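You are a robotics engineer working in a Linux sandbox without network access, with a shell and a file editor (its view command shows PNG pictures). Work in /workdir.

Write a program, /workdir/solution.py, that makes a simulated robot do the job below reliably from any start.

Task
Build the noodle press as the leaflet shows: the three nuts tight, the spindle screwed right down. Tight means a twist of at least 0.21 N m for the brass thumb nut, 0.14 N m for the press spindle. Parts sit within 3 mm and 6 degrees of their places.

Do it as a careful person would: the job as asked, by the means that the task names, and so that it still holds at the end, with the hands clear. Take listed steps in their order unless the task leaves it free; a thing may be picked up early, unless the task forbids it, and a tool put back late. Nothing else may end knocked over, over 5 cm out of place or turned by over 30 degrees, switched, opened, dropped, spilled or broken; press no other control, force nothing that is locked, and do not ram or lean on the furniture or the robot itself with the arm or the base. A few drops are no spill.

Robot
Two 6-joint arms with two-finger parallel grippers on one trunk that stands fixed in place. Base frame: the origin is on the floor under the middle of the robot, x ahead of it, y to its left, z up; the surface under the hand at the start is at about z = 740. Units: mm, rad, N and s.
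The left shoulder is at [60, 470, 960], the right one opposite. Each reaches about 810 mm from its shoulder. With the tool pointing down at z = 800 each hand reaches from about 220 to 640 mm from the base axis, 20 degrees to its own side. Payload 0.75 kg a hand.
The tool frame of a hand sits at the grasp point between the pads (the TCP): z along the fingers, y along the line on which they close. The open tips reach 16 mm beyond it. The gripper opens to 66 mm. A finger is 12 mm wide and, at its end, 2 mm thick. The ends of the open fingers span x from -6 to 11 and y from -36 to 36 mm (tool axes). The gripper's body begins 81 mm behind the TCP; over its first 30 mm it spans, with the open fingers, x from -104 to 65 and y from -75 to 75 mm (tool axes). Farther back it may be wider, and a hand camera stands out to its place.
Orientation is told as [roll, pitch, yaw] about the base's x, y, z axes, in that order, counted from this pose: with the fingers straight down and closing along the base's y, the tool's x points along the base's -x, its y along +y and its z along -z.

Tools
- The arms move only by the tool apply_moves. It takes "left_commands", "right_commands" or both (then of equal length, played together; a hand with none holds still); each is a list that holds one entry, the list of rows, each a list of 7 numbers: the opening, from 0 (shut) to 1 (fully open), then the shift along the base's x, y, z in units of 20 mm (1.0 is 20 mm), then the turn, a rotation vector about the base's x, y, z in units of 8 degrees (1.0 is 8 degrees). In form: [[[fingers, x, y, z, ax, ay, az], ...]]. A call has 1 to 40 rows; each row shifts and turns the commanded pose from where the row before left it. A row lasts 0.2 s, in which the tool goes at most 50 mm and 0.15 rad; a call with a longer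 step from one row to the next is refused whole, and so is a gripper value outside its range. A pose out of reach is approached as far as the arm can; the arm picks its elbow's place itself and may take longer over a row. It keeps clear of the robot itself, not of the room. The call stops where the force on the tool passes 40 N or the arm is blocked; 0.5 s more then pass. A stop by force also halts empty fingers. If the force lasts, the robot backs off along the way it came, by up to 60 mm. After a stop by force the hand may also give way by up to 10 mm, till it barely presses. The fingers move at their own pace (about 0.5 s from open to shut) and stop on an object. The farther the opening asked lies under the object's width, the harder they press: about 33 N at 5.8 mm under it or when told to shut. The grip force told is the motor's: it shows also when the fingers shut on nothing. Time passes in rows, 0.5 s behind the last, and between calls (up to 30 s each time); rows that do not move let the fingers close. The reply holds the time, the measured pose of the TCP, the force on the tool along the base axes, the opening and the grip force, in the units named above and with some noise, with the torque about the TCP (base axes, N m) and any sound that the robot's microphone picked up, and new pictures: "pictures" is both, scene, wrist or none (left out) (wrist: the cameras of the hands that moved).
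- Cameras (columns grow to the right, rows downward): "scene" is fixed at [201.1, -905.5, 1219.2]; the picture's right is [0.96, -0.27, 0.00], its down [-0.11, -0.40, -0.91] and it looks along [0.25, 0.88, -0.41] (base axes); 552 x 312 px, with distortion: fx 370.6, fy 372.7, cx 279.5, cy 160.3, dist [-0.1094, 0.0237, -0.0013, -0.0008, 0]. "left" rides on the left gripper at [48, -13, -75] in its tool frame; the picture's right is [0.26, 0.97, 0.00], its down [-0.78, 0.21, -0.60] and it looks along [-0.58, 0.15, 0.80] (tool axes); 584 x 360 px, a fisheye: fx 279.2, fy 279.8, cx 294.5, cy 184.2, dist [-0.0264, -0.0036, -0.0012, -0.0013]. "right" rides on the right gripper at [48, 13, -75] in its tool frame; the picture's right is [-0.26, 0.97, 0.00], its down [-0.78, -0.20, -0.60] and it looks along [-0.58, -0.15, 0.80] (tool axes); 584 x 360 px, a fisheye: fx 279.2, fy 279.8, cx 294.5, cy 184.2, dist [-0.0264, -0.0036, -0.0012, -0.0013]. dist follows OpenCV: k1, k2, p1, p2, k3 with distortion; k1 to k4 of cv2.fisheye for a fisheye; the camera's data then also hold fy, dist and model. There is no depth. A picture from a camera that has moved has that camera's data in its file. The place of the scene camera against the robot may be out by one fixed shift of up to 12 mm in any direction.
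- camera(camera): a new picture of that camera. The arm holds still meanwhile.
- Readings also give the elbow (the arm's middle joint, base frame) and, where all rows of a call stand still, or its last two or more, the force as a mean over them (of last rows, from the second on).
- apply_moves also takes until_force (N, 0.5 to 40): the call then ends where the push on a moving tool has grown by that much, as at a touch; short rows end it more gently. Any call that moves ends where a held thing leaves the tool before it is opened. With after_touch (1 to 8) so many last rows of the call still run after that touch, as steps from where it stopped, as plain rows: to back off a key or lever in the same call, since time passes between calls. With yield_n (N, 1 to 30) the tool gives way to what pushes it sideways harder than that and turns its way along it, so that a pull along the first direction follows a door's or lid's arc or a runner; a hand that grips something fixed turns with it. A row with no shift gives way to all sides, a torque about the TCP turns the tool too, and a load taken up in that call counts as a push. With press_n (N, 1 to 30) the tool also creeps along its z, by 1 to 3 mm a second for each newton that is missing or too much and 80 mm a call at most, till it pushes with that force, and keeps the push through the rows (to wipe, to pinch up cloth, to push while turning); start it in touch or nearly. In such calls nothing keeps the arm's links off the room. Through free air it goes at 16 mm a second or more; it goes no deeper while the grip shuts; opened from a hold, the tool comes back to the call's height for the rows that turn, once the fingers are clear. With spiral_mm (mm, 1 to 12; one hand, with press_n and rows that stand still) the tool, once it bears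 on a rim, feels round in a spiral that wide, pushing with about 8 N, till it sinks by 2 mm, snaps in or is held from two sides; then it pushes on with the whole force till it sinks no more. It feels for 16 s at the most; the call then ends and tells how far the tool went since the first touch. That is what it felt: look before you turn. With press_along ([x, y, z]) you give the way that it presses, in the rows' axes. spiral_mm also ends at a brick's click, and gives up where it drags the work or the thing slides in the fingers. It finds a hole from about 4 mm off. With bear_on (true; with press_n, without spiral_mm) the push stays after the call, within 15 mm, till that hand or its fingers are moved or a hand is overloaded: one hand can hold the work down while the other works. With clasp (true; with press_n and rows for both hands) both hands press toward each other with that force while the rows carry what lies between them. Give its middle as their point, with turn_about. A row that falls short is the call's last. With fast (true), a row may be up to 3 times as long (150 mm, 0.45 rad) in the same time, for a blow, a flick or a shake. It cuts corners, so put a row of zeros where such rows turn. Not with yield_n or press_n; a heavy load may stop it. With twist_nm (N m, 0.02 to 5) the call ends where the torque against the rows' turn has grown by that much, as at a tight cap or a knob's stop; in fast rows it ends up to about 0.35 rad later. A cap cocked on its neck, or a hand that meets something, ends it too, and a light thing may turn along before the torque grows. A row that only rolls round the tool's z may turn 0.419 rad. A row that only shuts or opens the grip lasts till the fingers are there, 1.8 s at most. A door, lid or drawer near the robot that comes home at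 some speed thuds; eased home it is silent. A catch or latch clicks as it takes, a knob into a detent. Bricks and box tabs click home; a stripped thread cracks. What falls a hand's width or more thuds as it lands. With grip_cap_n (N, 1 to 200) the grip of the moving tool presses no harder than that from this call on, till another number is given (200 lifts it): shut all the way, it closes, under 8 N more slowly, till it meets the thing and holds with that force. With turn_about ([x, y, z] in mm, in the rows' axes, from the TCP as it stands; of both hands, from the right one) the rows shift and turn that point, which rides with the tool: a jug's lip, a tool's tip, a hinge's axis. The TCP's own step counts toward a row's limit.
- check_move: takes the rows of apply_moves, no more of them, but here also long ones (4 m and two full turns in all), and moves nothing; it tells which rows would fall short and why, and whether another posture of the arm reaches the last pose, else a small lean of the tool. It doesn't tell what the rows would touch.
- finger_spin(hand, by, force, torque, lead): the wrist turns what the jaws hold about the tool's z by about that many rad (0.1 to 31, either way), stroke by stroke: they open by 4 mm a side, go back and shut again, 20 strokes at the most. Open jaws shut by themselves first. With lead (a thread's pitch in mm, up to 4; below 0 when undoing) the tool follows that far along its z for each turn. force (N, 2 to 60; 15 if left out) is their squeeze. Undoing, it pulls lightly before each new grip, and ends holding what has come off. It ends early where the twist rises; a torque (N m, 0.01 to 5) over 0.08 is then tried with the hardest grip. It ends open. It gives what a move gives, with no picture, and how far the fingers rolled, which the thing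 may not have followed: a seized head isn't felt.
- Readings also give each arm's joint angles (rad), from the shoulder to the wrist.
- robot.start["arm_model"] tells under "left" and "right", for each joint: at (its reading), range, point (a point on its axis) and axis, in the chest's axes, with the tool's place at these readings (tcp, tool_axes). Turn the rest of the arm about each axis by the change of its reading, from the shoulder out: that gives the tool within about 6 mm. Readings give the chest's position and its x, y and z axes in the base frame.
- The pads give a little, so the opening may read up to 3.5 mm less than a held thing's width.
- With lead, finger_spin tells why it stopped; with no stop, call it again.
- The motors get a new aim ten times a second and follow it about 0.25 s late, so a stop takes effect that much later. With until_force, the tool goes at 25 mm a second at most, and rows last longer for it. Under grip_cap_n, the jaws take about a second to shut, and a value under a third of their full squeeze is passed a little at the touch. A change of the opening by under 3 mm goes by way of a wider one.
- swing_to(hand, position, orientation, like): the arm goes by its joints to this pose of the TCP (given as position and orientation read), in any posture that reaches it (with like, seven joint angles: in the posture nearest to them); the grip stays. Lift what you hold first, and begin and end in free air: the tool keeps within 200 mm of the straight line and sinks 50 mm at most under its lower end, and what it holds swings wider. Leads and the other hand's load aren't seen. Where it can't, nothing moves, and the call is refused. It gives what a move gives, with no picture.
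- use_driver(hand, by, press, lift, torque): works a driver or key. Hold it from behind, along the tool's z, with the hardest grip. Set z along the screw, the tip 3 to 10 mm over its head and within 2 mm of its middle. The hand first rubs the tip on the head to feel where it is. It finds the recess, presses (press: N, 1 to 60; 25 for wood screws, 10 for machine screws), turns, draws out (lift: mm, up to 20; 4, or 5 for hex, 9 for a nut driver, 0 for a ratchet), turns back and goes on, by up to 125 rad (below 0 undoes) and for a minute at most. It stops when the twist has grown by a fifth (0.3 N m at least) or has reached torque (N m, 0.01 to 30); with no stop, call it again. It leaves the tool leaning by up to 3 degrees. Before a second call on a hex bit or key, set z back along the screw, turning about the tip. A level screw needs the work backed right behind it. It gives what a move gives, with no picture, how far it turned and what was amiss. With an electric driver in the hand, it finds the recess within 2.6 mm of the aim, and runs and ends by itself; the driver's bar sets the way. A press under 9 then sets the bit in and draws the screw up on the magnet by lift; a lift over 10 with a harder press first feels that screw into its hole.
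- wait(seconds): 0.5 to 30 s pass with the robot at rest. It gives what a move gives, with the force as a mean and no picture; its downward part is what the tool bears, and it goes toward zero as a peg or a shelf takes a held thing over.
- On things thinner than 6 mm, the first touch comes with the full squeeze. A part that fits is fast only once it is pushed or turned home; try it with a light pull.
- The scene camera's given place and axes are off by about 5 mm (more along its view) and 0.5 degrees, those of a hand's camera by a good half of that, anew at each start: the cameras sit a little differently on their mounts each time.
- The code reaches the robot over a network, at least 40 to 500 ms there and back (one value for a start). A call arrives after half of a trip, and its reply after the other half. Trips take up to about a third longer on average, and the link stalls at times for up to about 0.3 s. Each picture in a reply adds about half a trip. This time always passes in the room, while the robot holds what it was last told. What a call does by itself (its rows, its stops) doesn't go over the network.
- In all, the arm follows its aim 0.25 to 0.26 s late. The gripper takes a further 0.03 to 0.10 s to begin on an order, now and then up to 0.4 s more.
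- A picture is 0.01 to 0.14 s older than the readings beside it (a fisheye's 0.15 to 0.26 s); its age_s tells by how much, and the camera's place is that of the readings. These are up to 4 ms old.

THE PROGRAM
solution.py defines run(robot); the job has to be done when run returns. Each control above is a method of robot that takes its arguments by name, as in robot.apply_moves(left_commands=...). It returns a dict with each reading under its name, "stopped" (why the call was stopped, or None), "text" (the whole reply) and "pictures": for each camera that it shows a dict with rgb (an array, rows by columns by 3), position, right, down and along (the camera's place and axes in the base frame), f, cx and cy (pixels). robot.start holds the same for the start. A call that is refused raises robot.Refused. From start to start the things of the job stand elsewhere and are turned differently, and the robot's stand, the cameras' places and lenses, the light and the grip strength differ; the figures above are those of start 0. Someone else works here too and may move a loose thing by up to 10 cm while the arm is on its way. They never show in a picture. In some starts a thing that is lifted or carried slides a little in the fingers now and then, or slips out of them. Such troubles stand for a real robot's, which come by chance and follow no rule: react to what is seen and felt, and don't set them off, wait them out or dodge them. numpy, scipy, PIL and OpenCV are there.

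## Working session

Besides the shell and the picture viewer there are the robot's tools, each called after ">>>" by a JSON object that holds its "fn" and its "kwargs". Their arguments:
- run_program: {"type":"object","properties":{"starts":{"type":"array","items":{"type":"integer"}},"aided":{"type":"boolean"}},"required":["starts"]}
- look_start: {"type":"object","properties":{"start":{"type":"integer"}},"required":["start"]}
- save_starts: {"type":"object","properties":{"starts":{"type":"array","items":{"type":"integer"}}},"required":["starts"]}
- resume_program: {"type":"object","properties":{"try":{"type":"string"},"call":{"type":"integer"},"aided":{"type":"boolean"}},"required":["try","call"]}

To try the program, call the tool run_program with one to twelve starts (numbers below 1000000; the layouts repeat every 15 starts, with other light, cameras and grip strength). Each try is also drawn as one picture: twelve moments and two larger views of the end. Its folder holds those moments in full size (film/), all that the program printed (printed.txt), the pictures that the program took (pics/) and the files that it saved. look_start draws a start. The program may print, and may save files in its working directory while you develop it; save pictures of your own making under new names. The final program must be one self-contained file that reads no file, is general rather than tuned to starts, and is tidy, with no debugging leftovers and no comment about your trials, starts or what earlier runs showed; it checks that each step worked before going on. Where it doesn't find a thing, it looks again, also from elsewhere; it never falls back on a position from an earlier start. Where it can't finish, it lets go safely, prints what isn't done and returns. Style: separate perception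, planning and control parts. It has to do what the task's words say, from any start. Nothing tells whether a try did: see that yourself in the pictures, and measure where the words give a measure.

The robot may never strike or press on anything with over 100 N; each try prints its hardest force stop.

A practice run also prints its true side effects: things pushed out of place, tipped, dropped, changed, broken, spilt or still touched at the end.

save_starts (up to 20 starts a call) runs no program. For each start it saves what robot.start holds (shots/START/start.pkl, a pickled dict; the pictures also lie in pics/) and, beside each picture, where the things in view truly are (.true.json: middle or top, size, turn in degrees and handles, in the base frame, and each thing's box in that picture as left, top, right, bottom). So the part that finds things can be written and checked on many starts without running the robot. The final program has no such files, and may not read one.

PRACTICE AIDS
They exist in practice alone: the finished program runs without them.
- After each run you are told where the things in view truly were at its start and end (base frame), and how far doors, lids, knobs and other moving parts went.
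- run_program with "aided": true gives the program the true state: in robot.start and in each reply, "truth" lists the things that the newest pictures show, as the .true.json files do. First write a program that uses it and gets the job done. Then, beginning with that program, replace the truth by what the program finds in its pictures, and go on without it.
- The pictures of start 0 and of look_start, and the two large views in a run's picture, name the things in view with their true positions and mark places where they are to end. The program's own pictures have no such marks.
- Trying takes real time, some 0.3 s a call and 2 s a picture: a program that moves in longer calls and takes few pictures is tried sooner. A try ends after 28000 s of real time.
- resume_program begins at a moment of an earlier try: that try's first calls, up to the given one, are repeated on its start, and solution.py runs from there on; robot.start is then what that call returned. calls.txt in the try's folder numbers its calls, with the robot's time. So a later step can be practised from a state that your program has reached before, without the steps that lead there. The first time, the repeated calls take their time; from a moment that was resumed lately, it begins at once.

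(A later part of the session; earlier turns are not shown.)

```bash
cd /workdir; cat src/34_* src/36_*
```

```text
# ======================================================================================
# Perception: finding the loose parts
# ======================================================================================

FREE = np.array([0.15, 0.15, 0.15, 5.0, 5.0, 4.0])
ASKEW = np.array([0.04, 0.04, 0.04, 2.0, 2.0, 1.0])
CLEARLY_SEEN = 0.36


class Relief:
    """The views' edges laid over each other at each height, in which a shape is sought at all places at once."""

    RISE, MARGIN = 10 / 3, 45

    def __init__(self, views, plan, boards):
        self.views, self.plan, self.layers = views, plan, {}
        self.board_rims = on_boards(boards, plan.at(0), 5) & ~on_boards(boards, plan.at(0), -4)

    def layer(self, level):
        if level not in self.layers:
            points, total, weights = self.plan.at(TABLE_Z + level * self.RISE), 0.0, 0.0
            for view in self.views:
                pixels = view.project(points)
                along_x, along_y = np.gradient(pixels @ [1, 1j])
                weight = view.shows(pixels) * np.minimum(1, 300 / length(points - view.eye)) ** 4
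                total = total + sampled(view.grain, pixels) @ [1, -1j] * np.exp(2j * np.angle(along_x + 1j * along_y)) * weight
                weights = weights + weight
            field = np.pad(total / (weights + 0.1) * np.where(self.board_rims & (level < 5), 0.3, 1), self.MARGIN)
            self.layers[level] = field.real.astype(np.float32), field.imag.astype(np.float32)
        return self.layers[level]

    def match(self, kind, T):
        """For each place, how well the edges agree with the outline from above of a kind posed about the origin."""
        above = carried(inverse(T), Z * 1e5)
        points, tangents = kind.edges(above, (2.5 + kind.reach / 9) / length(above))
        seen = ~kind.hides(points, above)
        points, turns = carried(T, points[seen]), -(unit(tangents[seen] @ T[:2, :3].T) @ [1, 1j]) ** 2
        cells = np.round((points - Z * TABLE_Z) / [self.plan.cell, self.plan.cell, self.RISE]).astype(int) + [self.MARGIN, self.MARGIN, 0]
        rows, columns = self.plan.xy.shape[:2]
        total = np.zeros((rows, columns), np.float32)
        for (i, j, level), turn in zip(cells, turns):
            for field, weight in zip(self.layer(level), (turn.real, turn.imag)):
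                cv2.scaleAdd(field[i:i + rows, j:j + columns], weight, total, total)
        return total / (len(points) + 2)


def resting(kind, R):
    """The pose of a turned kind with its middle over the origin and its lowest point at height 0."""
    return pose(R, np.r_[-(R @ kind.middle)[:2], -(kind.hull @ R[2]).min() - 0.1])


def attitudes(kind, tilt):
    """The ways in which a kind can face at a tilt given in degrees."""
    step, sine = 9.0 / kind.reach, abs(math.sin(math.radians(tilt)))
    period = np.pi if kind.either_way and tilt == 90 else TURN
    yaws = np.linspace(0, period, int(period * min(1, 1.5 * sine) / step) + 1, endpoint=False)
    spins = np.arange(0, TURN / kind.spokes, step) if kind.spokes and sine < 0.9 else [0.0]
    return [resting(kind, rot_z(yaw) @ rot_y(math.radians(tilt)) @ rot_z(spin)) for yaw in yaws for spin in spins]


def likely_poses(relief, kind, tilts, boards, known):
    """The poses at which a kind matches best, apart from each other and from the known things."""
    plan = relief.plan
    poses = [shifted(T, Z * ground) for tilt in tilts for T in attitudes(kind, tilt) for ground in (TABLE_Z, BOARD_Z)[:1 + (tilt in kind.rests)]]
    raised = on_boards(boards, plan.at(0), 8)
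    for foot in (thing for thing in known if thing.kind is FOOT):
        raised |= length(plan.xy - foot.T[:2, 3]) < FOOT_RADIUS
    barred = {False: on_boards(boards, plan.at(0), -kind.reach - 5), True: ~raised}
    best, which = np.zeros(plan.xy.shape[:2]), np.zeros(plan.xy.shape[:2], int)
    for index, T in enumerate(poses):
        score = relief.match(kind, T) * ~barred[carried(T, kind.hull)[:, 2].min() > TABLE_Z + 5]
        which[score > best] = index
        best = np.maximum(best, score)
    for thing in known:
        for piece in thing.kind.pieces if thing.kind in (*PARTS, LEAFLET) and thing.kind is not DISH else ():
            cells = (carried(thing.T, piece)[:, :2] - plan.xy[0, 0]) / plan.cell
            cv2.fillConvexPoly(best, cv2.convexHull(cells[:, ::-1].round().astype(np.int32)), 0)
    for _ in range(2 * kind.count + 3):
        spot = plan.peak(best)
        if best.max() > 0.1:
            yield shifted(poses[which.flat[best.argmax()]], (*spot, 0))
        best[length(plan.xy - spot) < 14] = 0


def closest_views(views, point, count):
    showing = [view for view in views if view.shows(view.project(point))]
    return sorted(showing, key=lambda view: length(point - view.eye))[:count]


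def colour_share(views, thing, blockers):
    """How much of what should show of the thing has its colour."""
    points, values = thing.skin[::3], [np.zeros(5)]
    for view in views:
        pixels = view.project(points[view.unhidden(points, {thing, *blockers})])
        values.append(likeness(sampled(view.smooth, pixels), view, thing.kind.colour))
    return float(np.concatenate(values).mean())


def seat(thing, boards):
    """Puts a thing that stands level exactly on its ground; else leaves it as it was seen."""
    kind, axis = thing.kind, thing.T[:3, 2]
    if kind.either_way and axis[2] < 0:
        thing.T = thing.T @ pose(rot_y(np.pi), 2 * kind.middle)
    bottom = thing.T[2, 3]
    ground = min((TABLE_Z, BOARD_Z), key=lambda z: abs(z - bottom))
    backed = on_boards(boards, thing.middle, 4 if ground == BOARD_Z else -4) == (ground == BOARD_Z)
    if backed and abs(bottom - ground) < 4 and tilt_of(thing.T) < 0.02 + 2.0 / kind.reach:
        middle, R = thing.middle, swing(thing.T[:3, 2], Z) @ thing.T[:3, :3]
        thing.T = pose(R, (*middle[:2], ground))
        thing.expect(FLAT)
    else:
        thing.expect(ASKEW)


def evidence(views, thing, blockers):
    """How surely the views show the thing where it is thought to be, from 0 to 1."""
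    edges = sweep(views, thing, np.zeros((1, 3)), blockers)[0]
    return edges * ramp(colour_share(views, thing, blockers), 0.0, 0.3)


def sighting(views, kind, T, boards, known):
    """A thing fitted from a rough pose, and the evidence for it."""
    thing = Thing(kind, T, FREE)
    near = closest_views(views, thing.middle, 7)
    adjust(near, [thing], (3, 2.5, 2, 1.5, 1.2, 1), known, cameras=False)
    seat(thing, boards)
    adjust(near, [thing], (1.5, 1), known, cameras=False)
    sunk = ground_under(boards, thing.skin) - thing.skin[:, 2]
    return evidence(near, thing, known) * ramp(sunk.max(), 12, 4), thing


def ground_under(boards, points):
    return np.where(on_boards(boards, points, -3), BOARD_Z, TABLE_Z)


def overlap(a, b):
    """Whether two things would lie in each other."""
    if length(a.middle - b.middle) > a.kind.reach + b.kind.reach or b.kind.colour == "wood":
        return False
    return any((cKDTree(p.skin).query(q.skin, distance_upper_bound=3.0)[0] < 3.0).mean() > 0.15 for p, q in ((a, b), (b, a)))


def find_parts(views, wanted, plan, boards, known, hints=()):
    """Finds as many as it can of the wanted kinds, first as they usually rest, then at any tilt.

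    Hints are sightings on the press, which count for more and may touch what is known.
    """
    relief, found, wanted = Relief(views, plan, boards), [], list(wanted)
    candidates, hinted = [(score + 0.08, thing) for score, thing in hints], [thing for _, thing in hints]
    for askew, least in ((False, 0.6), (True, CLEARLY_SEEN)):
        for kind in dict.fromkeys(wanted):
            odd = (9, 18) if kind.spokes else range(15, 90 if kind.either_way else 180, 15)
            for tilts in [odd] if askew else [[tilt] for tilt in kind.rests]:
                poses = likely_poses(relief, kind, tilts, boards, known + found)
                candidates += [sighting(views, kind, T, boards, known + found) for T in poses]
        for score, thing in sorted(candidates, key=lambda candidate: -candidate[0]):
            others = found if thing in hinted else known + found
            if score > least and thing.kind in wanted and not any(overlap(thing, other) for other in others):
                wanted.remove(thing.kind)
                found.append(thing)
    return found


# ======================================================================================
# Perception: keeping track of everything
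# ======================================================================================

FAINTLY_SEEN = 0.22
UNDER_CAMERA = np.array([0.007, 0.007, 0.015, 4.0, 4.0, 2.0])
STANDING = np.array([1e-4, 1e-4, 0.05, 3.0, 3.0, 1.2])
IN_FINGERS = np.array([0.05, 0.15, 0.05, 4.0, 0.7, 4.0])
IN_ITS_SEAT = np.array([0.01, 0.01, 0.02, 1.5, 1.5, 0.5])
NEAR_ITS_SEAT = np.array([0.03, 0.03, 0.02, 1.5, 1.5, 2.0])
ON_ITS_THREAD = np.array([0.005, 0.005, 0.05, 0.4, 0.4, 2.0])
CLOSE_FIT = (2.5, 2, 1.5, 1.2, 1, 1)


def upright(T, z):
    return pose(swing(T[:3, 2], Z) @ T[:3, :3], (*T[:2, 3], z))


def yawed(T, angles):
    return [nudged(T, np.r_[0, 0, angle, 0, 0, 0]) for angle in angles]


class Scene:
    """All that is known of the table: the foot with what is mounted on it, the loose parts and the fixtures."""

    def __init__(self, views):
        for calibration in {view.calibration for view in views}:
            calibrate_mount([view for view in views if view.calibration is calibration])
        for view in views:
            view.place()
        self.foot, self.boards = find_ground(views)
        if evidence(views, self.foot, ()) < CLEARLY_SEEN:
            raise Setback("the press foot was not found")
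        self.fixtures = [find_leaflet(views, self.boards), Thing(PEGS, self.boards[0].T), Thing(STAND, self.boards[1].T)]
        middle = np.mean([board.middle[1] for board in self.boards])
        self.low, self.high = np.array([find_table_edge(views), middle - 620]), np.array([780, middle + 620])
        self.loose = []
        self.loose += find_parts(views, self.missing, self.plan(), self.boards, self.things)

    @property
    def things(self):
        return self.foot.group + self.loose + self.fixtures

    @property
    def missing(self):
        known = [thing.kind for thing in self.things]
        return [kind for kind in PARTS for _ in range(kind.count - known.count(kind))]

    def mounted(self, kind):
        return [part for part in self.foot.riders if part.kind is kind]

    def cloud(self, without=()):
        """Points on all that a hand has to keep clear of."""
        return np.vstack([thing.skin for thing in self.things if thing not in without] + [ROBOT_STAND.skin]).astype(np.float32)

    def plan(self, centre=None, reach=np.inf):
        centre = self.low if centre is None else centre[:2]
        return Plan(2.5, np.clip(centre - reach, self.low, self.high - 50), np.clip(centre + reach, self.low + 50, self.high))

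    def review(self, views, places, centre=None, reach=np.inf):
        """Checks what the views show against what is known, and seeks what has gone, also at places on the foot."""
        balance(views, self.boards)
        inside = [thing for thing in (self.foot, *self.loose) if centre is None or length(thing.middle[:2] - centre[:2]) < reach]
        for thing in inside:
            near = closest_views(views, thing.middle, 6)
            if thing is self.foot and len(near) > 1:
                if self.track_foot(near) < CLEARLY_SEEN:
                    self.find_foot(views)
                self.foot.move_to(upright(self.foot.T, TABLE_Z))
                self.foot.expect(FLAT)
                adjust(near, [self.foot], CLOSE_FIT, self.things)
            elif len(near) > 1 and self.track_part(near, thing) < CLEARLY_SEEN:
                self.loose.remove(thing)
        hints = [self.sighting_over(views, kind, self.foot.T @ T, heights) for kind, T, heights in places if kind in self.missing]
        self.loose += find_parts(views, self.missing, self.plan(centre, reach), self.boards, self.things, hints)

    def sighting_over(self, views, kind, seat, heights):
        """The evidence for a part in a seat, or stuck at about one of the heights above it, and that part."""
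        part, near = Thing(kind, seat), closest_views(views, seat[:3, 3], 6)
        tips = np.outer(np.arange(0, np.pi, 0.06), Z) if kind is SPINDLE else np.vstack([np.zeros(3), circle(6) * 0.07, circle(8) * 0.15])
        twists = np.array([np.r_[tip, 0, 0, height] for tip in tips for height in heights])
        shifts = grid(span(1.5, 1.5), span(1.5, 1.5), span(7.5, 1.5))
        move_to_best(near, part, [nudged(seat, twist) for twist in twists], shifts, self.things, doubt=0.2 * length(twists[:, None, :2]))
        part.expect(ASKEW)
        adjust(near, [part], CLOSE_FIT, self.things, cameras=False)
        return evidence(near, part, self.things), part

    def find_foot(self, views):
        """Seeks the foot after someone has moved it."""
        plan, old = self.plan(self.foot.middle, 160), upright(self.foot.T, TABLE_Z)
        spot = plan.peak(Relief(views, plan, self.boards).match(DISC, pose(p=Z * TABLE_Z)))
        poses = yawed(pose(old[:3, :3], (*spot, TABLE_Z)), span(TURN / 6, 0.025))
        move_to_best(views, self.foot, poses, grid(span(3, 1.5), span(3, 1.5), [0]), spacing=12)
        if self.track_foot(views) < FAINTLY_SEEN:
            self.foot.move_to(old)
            raise Setback("the press foot was not found")

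    def track(self, views, thing, spread, reach, yaws=(0.0,)):
        """Refits a thing that should be near where it was; it stays there unless the views bear out the fit."""
        balance(views, self.boards)
        before, shifts = thing.T, grid(span(reach, 1.0), span(reach, 1.0), [0])
        move_to_best(views, thing, yawed(before, yaws), shifts, self.things, doubt=0.003 * length(shifts) + 0.5 * np.abs(yaws)[:, None])
        thing.expect(spread)
        adjust(views, [thing], CLOSE_FIT, self.things, cameras=False)
        score = evidence(views, thing, self.things)
        if score < FAINTLY_SEEN:
            thing.move_to(before)
        return score

    def track_foot(self, views, reach=9.0):
        self.foot.move_to(upright(self.foot.T, TABLE_Z))
        return self.track(views, self.foot, UNDER_CAMERA, reach, span(0.06, 0.015))

    def track_part(self, views, part):
        level = tilt_of(part.T) < 0.01
        yaws = span(0.06, 0.02) if part.kind.spokes or not level else (0.0,)
        return self.track(views, part, STANDING if level else ASKEW, 11.0, yaws)

    def track_held(self, view, part, in_hand, scope=1):
        """Refits a held part, which may have slid or swung in the fingers; returns the evidence for it."""
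        balance([view], self.boards)
        tool, swings, slides = view.tool, span(0.24 * scope, 0.03), grid(span(7 * scope, 0.8), span(1, 1), span(7 * scope, 0.8))
        pads = tool @ pose(p=(PAD_MIDDLE, 0, 8))
        poses = [pads @ pose(rot_y(angle)) @ inverse(pads) @ tool @ in_hand for angle in swings]
        doubt = (0.25 * abs(swings)[:, None] + 0.006 * length(slides * [1, 3, 1])) / scope
        move_to_best([view], part, poses, slides @ tool[:3, :3].T, self.things, doubt=doubt)
        part.expect(IN_FINGERS, pads)
        adjust([view], [part], (4, 3) + CLOSE_FIT, self.things, cameras=False)
        score = evidence([view], part, self.things)
        return score if score > CLEARLY_SEEN or scope > 1 else self.track_held(view, part, in_hand, 2)

    def track_seated(self, view, part, seat, highest):
        """Fits a part that was let go over its seat, and may have stuck on its way down."""
        shifts = grid(span(2, 1.0), span(2, 1.0), np.arange(0, highest, 1.0))
        move_to_best([view], part, [seat], shifts, self.things, doubt=0.02 * length(shifts[:, :2]) + 0.001 * shifts[:, 2])
        part.expect(NEAR_ITS_SEAT)
        adjust([view], [part], CLOSE_FIT, self.things, cameras=False)
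        return evidence([view], part, self.things)

    def track_screw(self, view, part, lowest):
        """Fits a nut or the spindle somewhere on its thread, above its lowest pose."""
        poses = yawed(lowest, np.arange(0, np.pi, 0.02) if part.kind.spokes else [0.0])
        shifts = grid(span(1, 1.0), span(1, 1.0), np.arange(-1, 18, 0.5))
        move_to_best([view], part, poses, shifts, self.things, doubt=0.02 * length(shifts[:, :2]))
        part.expect(ON_ITS_THREAD)
        adjust([view], [part], CLOSE_FIT, self.things, cameras=False)
        return evidence([view], part, self.things)

    def follow_foot(self, view, rod, pin, turn):
        """Refits the foot after one of its rods was drawn to the pin, which turned it by about that much."""
        held = pose(rot_z(turn) @ (self.foot.T @ rod)[:3, :3], (*pin[:2], TABLE_Z))
        poses = [T @ inverse(rod) for T in yawed(held, span(0.6, 0.015))]
        move_to_best([view], self.foot, poses, grid(span(6, 1.5), span(6, 1.5), [0]), self.things, 10)
        return self.track_foot([view])
```

```bash
cd /workdir; cat src/40_*
```

```text
# ======================================================================================
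# Planning: the leaflet's steps, and the ways to hold each part
# ======================================================================================

# `rest` and `entry` are heights of a part's underside above the table: in its seat, and where it first meets its guide.
# It is first pushed in by `probe`, and may be let go as far as `drop` above its rest.
Step = collections.namedtuple("Step", "kind seats rest entry probe drop guide")
CENTRE = [np.eye(4)]
STEPS = [
    Step(DISH, CENTRE, 13, 15, 3.5, 0, FOOT),
    Step(LONG_SLEEVE, RODS, 13, ROD_TOP, 11, 45, FOOT),
    Step(HOLDER, CENTRE, 73, ROD_TOP, 8, 25, FOOT),
    Step(CUP, CENTRE, 53, 81, 11, 5, HOLDER),
    Step(PISTON, CENTRE, 56, 103, 10, 20, CUP),
    Step(SHORT_SLEEVE, RODS, 81, ROD_TOP, 11, 25, FOOT),
    Step(BRIDGE, CENTRE, 126, ROD_TOP, 10, 0, FOOT),
    Step(NUT, RODS, 143.5, ROD_TOP, 8.5, 0, FOOT),
    Step(SPINDLE, CENTRE, 131, 150, 11, 0, BRIDGE),
]
SET_DOWN = Step(None, (), 0, 8, 0, 0, None)
LOOKING_GAP = 16.0

Grip = collections.namedtuple("Grip", "tool width cost lean", defaults=(0.0, 0))
LEANS = (0, 12, -12, 24, -24, 36, -36, 48, -48, 60, -60, 75, -75, 90, -90)


def grips_at(tips, closing, width, depths, toward=-Z, leans=LEANS, cost=0.0, lean_cost=0.0, best_lean=0):
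    """Grips whose fingertips reach down to a point of the part; a depth tells how far beyond the TCP they hold it."""
    R = np.stack([np.cross(closing, toward), closing, toward], 1)
    grips = []
    for lean, depth in itertools.product(leans, depths):
        pad, turn = np.array([PAD_MIDDLE, 0, depth]), rot_y(math.radians(lean))
        beyond = max(turn[2] @ (FINGER_CORNERS[corner] - pad) for corner in ("toe", "heel"))
        tool = pose(R @ turn, tips - toward * beyond) @ pose(p=-pad)
        grips.append(Grip(tool, width, cost + 0.08 * (depth - depths[0]) + lean_cost * math.radians(lean - best_lean) ** 2, lean))
    return grips


def all_grips():
    wall, bearings = rot_y(0.43), [rot_z(a) for a in np.radians([30, 12, 48])]
    shallow = dict(leans=(12, 0, 24, -12, 36), lean_cost=12, best_lean=11)
    grips = {
        DISH: [grips_at((43.4, 0, 23) - 16 * wall[:, 2], s * wall[:, 0], 2.6, [6], -wall[:, 2], LEANS[:7], lean_cost=2) for s in (1, -1)],
        LONG_SLEEVE: [grips_at((0, 0, 38), Y, 18, [3, 9, 13])],
        HOLDER: [grips_at(R @ (34.3, 0, 1), s * R[:, 0], 10, [12], **shallow) for R in bearings for s in (1, -1)]
        + [grips_at((0, 48, 1), s * X, 17.4, [12], cost=0.7, **shallow) for s in (1, -1)],
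        CUP: [grips_at((0, 0, 34.5), Y, 55, [8, 12])],
        PISTON: [grips_at((0, 0, 42), Y, 16, [3, 9], lean_cost=0.5), grips_at((0, 0, 16), Y, 16, [6], cost=1)],
        SHORT_SLEEVE: [grips_at((0, 0, 23), Y, 18, [3, 9, 13])],
        BRIDGE: [grips_at((0, 0, 11), rot_z(a)[:, 0], 30, [9], leans=LEANS[:9], lean_cost=1) for a in np.arange(8) * TURN / 24],
        NUT: [grips_at((0, 0, 2), Y, 28, [9, 12], lean_cost=1, best_lean=6)],
        SPINDLE: [grips_at((0, 0, 42), X, 21.8, [6], leans=LEANS[:9])]
        + [grips_at((0, 21, 53.6) - 7 * rot_y(b)[:, 2], s * rot_y(b)[:, 0], 13, [9], -rot_y(b)[:, 2], LEANS[:5], cost=1.5)
           for b in span(1.4, 0.35) for s in (1, -1)],
    }
    return {kind: sum(groups, []) for kind, groups in grips.items()}


GRIPS = all_grips()


def alike_poses(kind, T, spokes):
    """Poses in which a part with so many spokes looks the same as at T."""
    spins = np.arange(spokes) * TURN / spokes if spokes else heading(T[2, :2]) + np.arange(24) * TURN / 24
    poses = [T @ pose(rot_z(spin)) for spin in spins]
    return poses + [P @ pose(rot_y(np.pi), 2 * kind.middle) for P in poses if kind.either_way]


def seat_spokes(step):
    return 3 if step.kind in (HOLDER, BRIDGE) else 0


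def squared_up(T, seat, spokes):
    """The pose in a seat that is nearest to the attitude T."""
    R = swing(T[:3, 2], seat[:3, 2]) @ T[:3, :3]
    if spokes:
        R = R @ rot_z(-wrapped(heading(R[:, 0] @ seat[:3, :3]), TURN / spokes))
    return pose(R, seat[:3, 3])


def has_entered(step, T, seat):
    """Whether a part at T has got into the guide of its seat; a part for all three rods has to be on each."""
    holes = np.array([place[:3, 3] for place in (RODS if seat_spokes(step) else CENTRE)])
    off = carried(inverse(seat) @ T, holes) - holes
    if step.kind is DISH:
        return length(off[0, :2]) < 2.3 and off[0, 2] < 5
    return length(off[:, :2]).max() < 5.0 and step.rest + off[:, 2].max() < step.entry - 3.0


def sits(step, T, seat):
    """Whether a part at T lies in its seat."""
    gap = twist_between(squared_up(T, seat, seat_spokes(step)), T)
    lowest, highest = (-12.0, 3.3) if step.kind in (NUT, SPINDLE) else (-4.5, 4.5)
    level = length(gap[:2]) < 0.04 + 2.0 / step.kind.reach and abs(gap[2]) < 0.06
    return level and lowest < gap[5] < highest and length(gap[3:5]) < (2.5 if step.kind is DISH else 3.5)


def way_out(tool):
    """The direction nearest to straight up in which open fingers slide off what they held."""
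    return unit(Z - tool[2, 1] * tool[:3, 1])


def hover_over(tool, part):
    """The pose above a grip from which the part is looked at."""
    tips = carried(tool, Z * FINGER_TIP)[2] - 5
    return shifted(tool, way_out(tool) * max(32.0, carried(part.T, part.kind.hull)[:, 2].max() + 10 - tips))


# ======================================================================================
# Planning: clearances and routes
# ======================================================================================

class Shape:
    """A set of convex pieces."""

    def __init__(self, pieces):
        planes = []
        for piece in pieces:
            normals = np.unique(np.vstack([ConvexHull(piece).equations[:, :3], np.eye(3), -np.eye(3)]).round(1), axis=0)
            planes.append(np.c_[unit(normals), (piece @ unit(normals).T).max(0)])
        self.planes, self.starts = np.vstack(planes).astype(np.float32), np.cumsum([0] + [len(p) for p in planes[:-1]])
        self.corners = np.vstack(pieces)
        self.middle, self.half = (self.corners.max(0) + self.corners.min(0)) / 2, np.ptp(self.corners, axis=0) / 2

    def clearance(self, T, points, most=20.0):
        """How far at least the points lie from the shape at pose T."""
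        local = (T[:3, :3].T.astype(np.float32) @ points.T) - (T[:3, 3] @ T[:3, :3]).astype(np.float32)[:, None]
        for axis in range(3):
            local = local[:, abs(local[axis] - self.middle[axis]) < self.half[axis] + most]
        if not local.size:
            return most
        return min(most, float(np.maximum.reduceat(self.planes[:, :3] @ local - self.planes[:, 3:], self.starts).min()))

    def headroom(self, T, boards):
        """How far the shape is above the table and the boards."""
        corners = carried(T, self.corners)
        return (corners[:, 2] - ground_under(boards, corners)).min()


@functools.lru_cache(maxsize=64)
def hand_shape(opening):
    return Shape([side for piece in FINGER_PIECES for side in on_fingers(piece, opening)] + HAND_PIECES)


@functools.cache
def part_shape(kind):
    return Shape(kind.pieces)


def tightness(clearance, roomy=12.0):
    return np.inf if clearance < 1.5 else 0.03 * max(0.0, roomy - clearance) ** 2


def strain(q):
    """How awkward a posture is: a stretched arm or a straight wrist moves poorly."""
    if q is None or (q < WORKING_RANGE[0]).any() or (q > WORKING_RANGE[1]).any():
        return np.inf
    return 6 * max(0, 0.95 - q[2]) ** 2 + 5 * max(0, 0.6 - q[4]) ** 2 + 0.25 * q[3] ** 2 + 0.02 * q[5] ** 2


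def cheapest(options, judge, bound=np.inf):
    """The least total cost among (cost, option) pairs, and its result; judge(option) gives a further cost and the result."""
    best = None
    for cost, option in sorted(options, key=lambda pair: pair[0]):
        if cost >= bound:
            break
        further, result = judge(option)
        if cost + further < bound:
            bound, best = cost + further, result
    return (np.inf if best is None else bound), best


def raised(calibration, q, rise):
    """Joint angles that lift the tool, drawn toward the shoulder as far as the arm needs for it."""
    tool = shifted(calibration.tool(q), Z * rise)
    inward = unit((SHOULDER[calibration.hand] - tool[:3, 3]) * [1, 1, 0])
    for pull in range(0, 160, 15):
        lifted = calibration.joints(shifted(tool, inward * pull))
        if lifted is not None and lifted[2] > 0.45 and abs(lifted - q).max() < 1.2 and abs(lifted[5]) < 2.93:
            return lifted
    return None


def route(scene, calibration, start, end, opening, load=None, in_hand=None):
    """Stations in joint space from start to end, at the lowest height that is clear."""
    cloud = scene.cloud(without=[load])
    shapes = [(hand_shape(round(opening)), np.eye(4))] + ([(part_shape(load.kind), in_hand)] if load else [])

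    def room(q):
        tool = calibration.tool(q)
        return min(min(shape.clearance(tool @ T, cloud), shape.headroom(tool @ T, scene.boards)) for shape, T in shapes)

    def shortfall(a, b, wanted):
        count = 2 + int(abs((b - a) * [1, 1, 1, 0.4, 0.4, 0.25]).max() / 0.03)
        worst = 0.0
        for q in np.linspace(a, b, count):
            worst = max(worst, wanted - room(q))
            if worst > wanted:
                return np.inf
        return 40 * worst

    def lifts(q):
        wanted = min(16.0, room(q)) - 2.0
        tops = [(rise, raised(calibration, q, rise) if rise else q) for rise in (0, 25, 50, 80, 110, 145, 185, 230)]
        return [(rise + shortfall(q, top, max(wanted, 0.5)) * (rise > 0), top) for rise, top in tops if top is not None]

    pairs = [(a + b, (up, down)) for (a, up), (b, down) in itertools.product(lifts(start), lifts(end))]
    stations = cheapest(pairs, lambda tops: (shortfall(*tops, 16.0), [*tops, end]))[1]
    if stations is None:
        raise Setback("no clear way for the %s arm" % calibration.hand)
    return stations


# ======================================================================================
# Planning: who takes a part, how, and where it goes
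# ======================================================================================

Take = collections.namedtuple("Take", "T opening")
Put = collections.namedtuple("Put", "T drop seat")
Carry = collections.namedtuple("Carry", "hand part grip take put step")
RELEASE_GAP, DEAREST = 5.0, 16.0
RIM_MARKS = ring(FOOT_RADIUS, FOOT_HEIGHT, 25)
FOOT_MARKS = np.vstack([RIM_MARKS] + [carried(rod, grid([0], [0], np.linspace(30, ROD_TOP + 1, 9))) for rod in RODS])


def nearest_hand(point):
    return min(HANDS, key=lambda hand: length(point[:2] - SHOULDER[hand][:2]))


class Planner:
    def __init__(self, scene, calibrations):
        self.scene, self.calibrations, self.sights = scene, calibrations, {}
        self.failures = collections.Counter()

    def effort(self, hand, tool, above):
        """The cost of working at a tool pose and at another above it."""
        if tool[2, 2] > -0.3:
            return np.inf
        joints = self.calibrations[hand].joints
        low = joints(tool)
        if strain(low) == np.inf:
            return np.inf
        high = joints(above)
        return np.inf if high is None or abs(high - low).max() > 1.5 else max(strain(low), strain(high)) + 2 * (1 + tool[2, 2])

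    def blindness(self, hand, part, T, grip):
        """The cost of seeing little of the foot while the part hovers at T."""
        calibration = self.calibrations[hand]
        if (hand, round(grip.width)) not in self.sights:
            self.sights[hand, round(grip.width)] = View(calibration.picture, calibration, np.ones(6), grip.width)
        view = self.sights[hand, round(grip.width)]
        view.pose = T @ grip.tool @ calibration.mount()
        view.eye = view.pose[:3, 3]
        marks = carried(self.scene.foot.T, FOOT_MARKS)
        weights = 1 / (1 + (length(marks - T[:3, 3]) / 70) ** 2)
        seen = view.unhidden(marks, [Thing(part.kind, T)])
        return 12 * max(0.0, 0.6 - np.average(seen, weights=weights)) ** 2 + 7 * ramp(seen[:len(RIM_MARKS)].mean(), 0.3, 0.0)

    def takes(self, hand, part, grip):
        options = []
        for T in alike_poses(part.kind, part.T, part.kind.spokes):
            tool = T @ grip.tool
            options.append((self.effort(hand, tool, shifted(tool, Z * 40)), T))
        return [option for option in options if option[0] < np.inf]

    def judge_take(self, part, grip, T, cloud):
        tool, best = T @ grip.tool, (np.inf, None)
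        poses = [shifted(tool, way_out(tool) * rise) for rise in (0, 16, 40)]
        for gap in (11, 6):
            shape = hand_shape(round(min(FULL_OPENING, grip.width + 2 * gap)))
            headroom = shape.headroom(tool, self.scene.boards)
            if headroom > 0.2:
                cost = 0.2 * max(0, 2 - headroom) + tightness(min(shape.clearance(P, cloud) for P in poses))
                if cost < best[0]:
                    cost += tightness(min(shape.clearance(P, part.skin.astype(np.float32)) for P in poses[:2]), 9.0)
                    best = min(best, (cost, Take(T, min(FULL_OPENING, grip.width + 2 * gap))), key=lambda pair: pair[0])
        return best

    def puts(self, hand, kind, grip, step, seats):
        """Ways to bring a grip to the seats, a dict of poses."""
        rise = LOOKING_GAP + (step.entry if step is SET_DOWN else max(step.entry, ROD_TOP)) - step.rest
        options = []
        for key, seat_pose in seats.items():
            for T in alike_poses(kind, seat_pose, seat_spokes(step))[:seat_spokes(step) or 24]:
                tool = T @ grip.tool
                options.append((self.effort(hand, tool, shifted(tool, Z * rise)), (T, key)))
        return [option for option in options if option[0] < np.inf]

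    def judge_put(self, hand, part, grip, step, T, key, cloud):
        tool, shape = T @ grip.tool, hand_shape(round(min(FULL_OPENING, grip.width + 2 * RELEASE_GAP)))
        room = min(shape.clearance(shifted(tool, Z * (step.drop + rise)), cloud) for rise in (15, 35, 65, 100))
        if step is SET_DOWN:
            cost = tightness(part_shape(part.kind).clearance(T, cloud, 30.0) - 8, 22.0) + 1e9 * (shape.headroom(tool, self.scene.boards) < 0.2)
        else:
            cost = self.blindness(hand, part, shifted(T, Z * (step.entry + LOOKING_GAP - step.rest)), grip)
        best = (np.inf, None)
        for drop in range(step.drop, -1, -5):
            room = min(room, shape.clearance(shifted(tool, Z * drop), cloud))
            if room < 1.5:
                break
            best = min(best, (cost + tightness(room, 9.0) + 0.03 * drop, Put(T, drop, key)), key=lambda pair: pair[0])
        return best

    def put(self, hand, part, grip, step, seats):
        """The best way to bring a part in a given grip to one of the seats."""
        cloud = self.scene.cloud(without=[part])
        return cheapest(self.puts(hand, part.kind, grip, step, seats), lambda option: self.judge_put(hand, part, grip, step, *option, cloud))

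    def carry(self, part, step, seats, bound=DEAREST, ignore=()):
        """The best way to take a part to one of the seats in one grip."""
        cloud = self.scene.cloud(without=[part, *ignore])
        near = [cloud[length(cloud[:, :2] - p[:2]) < 340] for p in (part.middle, np.mean([T[:3, 3] for T in seats.values()], 0))]
        options = []
        for hand, grip in itertools.product(HANDS, GRIPS[part.kind]):
            takes = self.takes(hand, part, grip) if length(part.middle - SHOULDER[hand]) < 830 else ()
            puts = self.puts(hand, part.kind, grip, step, seats) if takes else ()
            if puts:
                least = min(cost for cost, _ in takes) + min(cost for cost, _ in puts)
                doubt = 1.2 * self.failures[part.kind, hand, grip.lean]
                options.append((grip.cost + doubt + least, (hand, grip, takes, puts, least)))

        def judge(option):
            hand, grip, takes, puts, least = option
            taking, take = cheapest(takes, lambda T: self.judge_take(part, grip, T, near[0]), bound)
            putting, put = cheapest(puts, lambda choice: self.judge_put(hand, part, grip, step, *choice, near[1]), bound - taking)
            return taking + putting - least, Carry(hand, part, grip, take, put, step)

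        return cheapest(options, judge, bound)

    def free_spots(self, part, hands, keep_clear=(), count=4, lying=False):
        """Poses, best first, at which a part can be set on flat ground within reach of the hands."""
        scene, kind = self.scene, part.kind
        radius = kind.reach if lying else kind.radius
        base = min(radius, 42.0)
        points = Plan(10, scene.low + (base + 25, 120), scene.high - 120).at(0).reshape(-1, 3)
        flat = on_boards(scene.boards, points, -base - 4) | ~on_boards(scene.boards, points, radius + 8)
        obstacles = np.vstack([scene.cloud(without=[part])[:, :2], *keep_clear])
        room = cKDTree(obstacles).query(points[:, :2])[0] - (base + radius) / 2
        cost = np.where(flat & (room > 16), (np.maximum(0, 65 - room) / 28) ** 2, np.inf) + length(points - scene.foot.middle * [1, 1, 0]) / 400
        for hand in hands:
            distance = length(points[:, :2] - SHOULDER[hand][:2])
            cost += (np.maximum(0, distance - 520) / 70) ** 2 + (np.maximum(0, 330 - distance) / 40) ** 2
        spots = []
        while len(spots) < count and cost.min() < 25:
            best = points[cost.argmin()]
            T = resting(kind, rot_z(heading(best - SHOULDER[hands[0]])) @ rot_y(-math.radians(kind.rests[-1]))) if lying else np.eye(4)
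            spots.append(shifted(T, best + Z * ground_under(scene.boards, best)))
            cost[length(points - best) < 45] = np.inf
        return spots

    def move_aside(self, parts, keep_clear):
        """A carry that takes one of the parts to free ground; one that lies may stay lying."""
        user = nearest_hand(self.scene.foot.middle)
        options = [(rank / 2 + 4 * lying + (hand != user), (part, spot))
                   for part in parts for lying in {False, tilt_of(part.T) > 0.7} for hand in HANDS
                   for rank, spot in enumerate(self.free_spots(part, [hand], [keep_clear], 3, lying))]
        return cheapest(options, lambda option: self.carry(option[0], SET_DOWN, {0: option[1]}))[1]

    def way_to(self, part, step, seats):
        """The cost of getting a part to a seat, and the first carry: straight there, or to a spot for a new grip."""
        best = self.carry(part, step, seats)
        surcharge = 3.0 + 6.0 * (part.kind is SPINDLE)
        if best[0] > surcharge + 2:
            for spot in self.free_spots(part, [nearest_hand(part.middle), nearest_hand(self.scene.foot.middle)]):
                first, carry = self.carry(part, SET_DOWN, {0: spot}, bound=min(DEAREST, best[0] - surcharge))
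                if carry:
                    moved = Thing(part.kind, carry.put.T)
                    second = self.carry(moved, step, seats, bound=min(DEAREST, best[0] - surcharge - first), ignore=[part])[0]
                    best = min(best, (first + second + surcharge, carry), key=lambda pair: pair[0])
        return best

    def spot_for_load(self, hand, part, grip):
        """A pose on free ground for a part that is already held."""
        around = self.scene.foot.middle[:2] + np.vstack([circle(60) * radius for radius in (60, 120, 170)])[:, :2]
        spots = [(rank, spot) for rank, spot in enumerate(sum((self.free_spots(part, [hand], [around], 4, lying) for lying in (False, True)), []))]
        put = cheapest(spots, lambda spot: self.put(hand, part, grip, SET_DOWN, {0: spot}))[1]
        if put is None:
            raise Setback("no place to set the %s down" % part.kind.name)
        return put.T

    def turning_pose(self, part, thread, hands=HANDS):
        """The hand and the upright tool pose at which a stroke on a nut or the spindle begins."""
        options = []
        for hand, T in itertools.product(hands, alike_poses(SPINDLE, part.T, part.kind.spokes)):
            tool = pose(swing(T[:3, 2], Z) @ T[:3, :3] @ rot_z(np.pi / 2) @ TOOL_DOWN, carried(T, Z * thread.tcp))
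            q, above = (self.calibrations[hand].joints(shifted(tool, Z * rise)) for rise in (0, 32))
            if above is not None and above[2] > 0.3 and SIDE[hand] * q[5] < ROLL_LIMIT:
                options.append((-SIDE[hand] * q[5] - 8 * q[2], hand, tool))
        if not options:
            raise Setback("the %s lies out of reach" % part.kind.name)
        return min(options, key=lambda option: option[0])[1:]

    def check_room(self, hand, part, grip, step, T):
        """Makes sure that the hand still fits over the press after its load has swung."""
        if self.judge_put(hand, part, grip, step, T, 0, self.scene.cloud(without=[part]))[1] is None:
            raise Setback("the %s has swung too far in the fingers" % part.kind.name)

    def next_seats(self):
        """The step and the pose of each seat that is to be filled next."""
        open_steps = [step for step in STEPS if self.open_seats(step)]
        return [(step, T) for step in open_steps[:1] for T in self.open_seats(step).values()]

    def likely_places(self):
        """Where on the foot the next parts may sit or have stuck: their kind, seat and heights above it."""
        back = inverse(self.scene.foot.T)
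        return [(step.kind, back @ T, np.arange(-6, min(step.entry - step.rest, 80) + 7, 14)) for step, T in self.next_seats()]

    def open_seats(self, step):
        """The poses of the step's seats that are still empty, by their number."""
        seats = {key: self.seat_pose(step, key) for key in range(len(step.seats))}
        return {key: T for key, T in seats.items() if not any(length(p.T[:2, 3] - T[:2, 3]) < 30 for p in self.scene.mounted(step.kind))}

    def seat_pose(self, step, key):
        foot = self.scene.foot
        T = foot.T @ pose(p=step.seats[key][:3, 3] + Z * step.rest)
        for guide in self.scene.mounted(step.guide):
            T = shifted(T, (guide.middle - carried(foot.T, Z * (guide.middle - foot.T[:3, 3])[2])) * [1, 1, 0])
        return T

    def next_carry(self, step):
        """The carry that gets on best with a step."""
        seats, parts = self.open_seats(step), [part for part in self.scene.loose if part.kind is step.kind]
        options = [(0.0, part) for part in parts]
        cost, carry = cheapest(options, lambda part: self.carry(part, step, seats), 3.0)
        if carry is None:
            cost, carry = cheapest(options, lambda part: self.way_to(part, step, seats))
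        for part in parts:
            around = [other for other in self.scene.loose if other is not part and length(other.middle - part.middle) < 110]
            ground = part.middle[:2] + grid(span(90, 15), span(90, 15))
            carry = carry or self.move_aside([part], ground) or self.move_aside([p for p in around if p.kind is not SPINDLE], ground)
        if carry is None:
            raise Setback("no way to take the %s to its place" % step.kind.name)
        return carry
```

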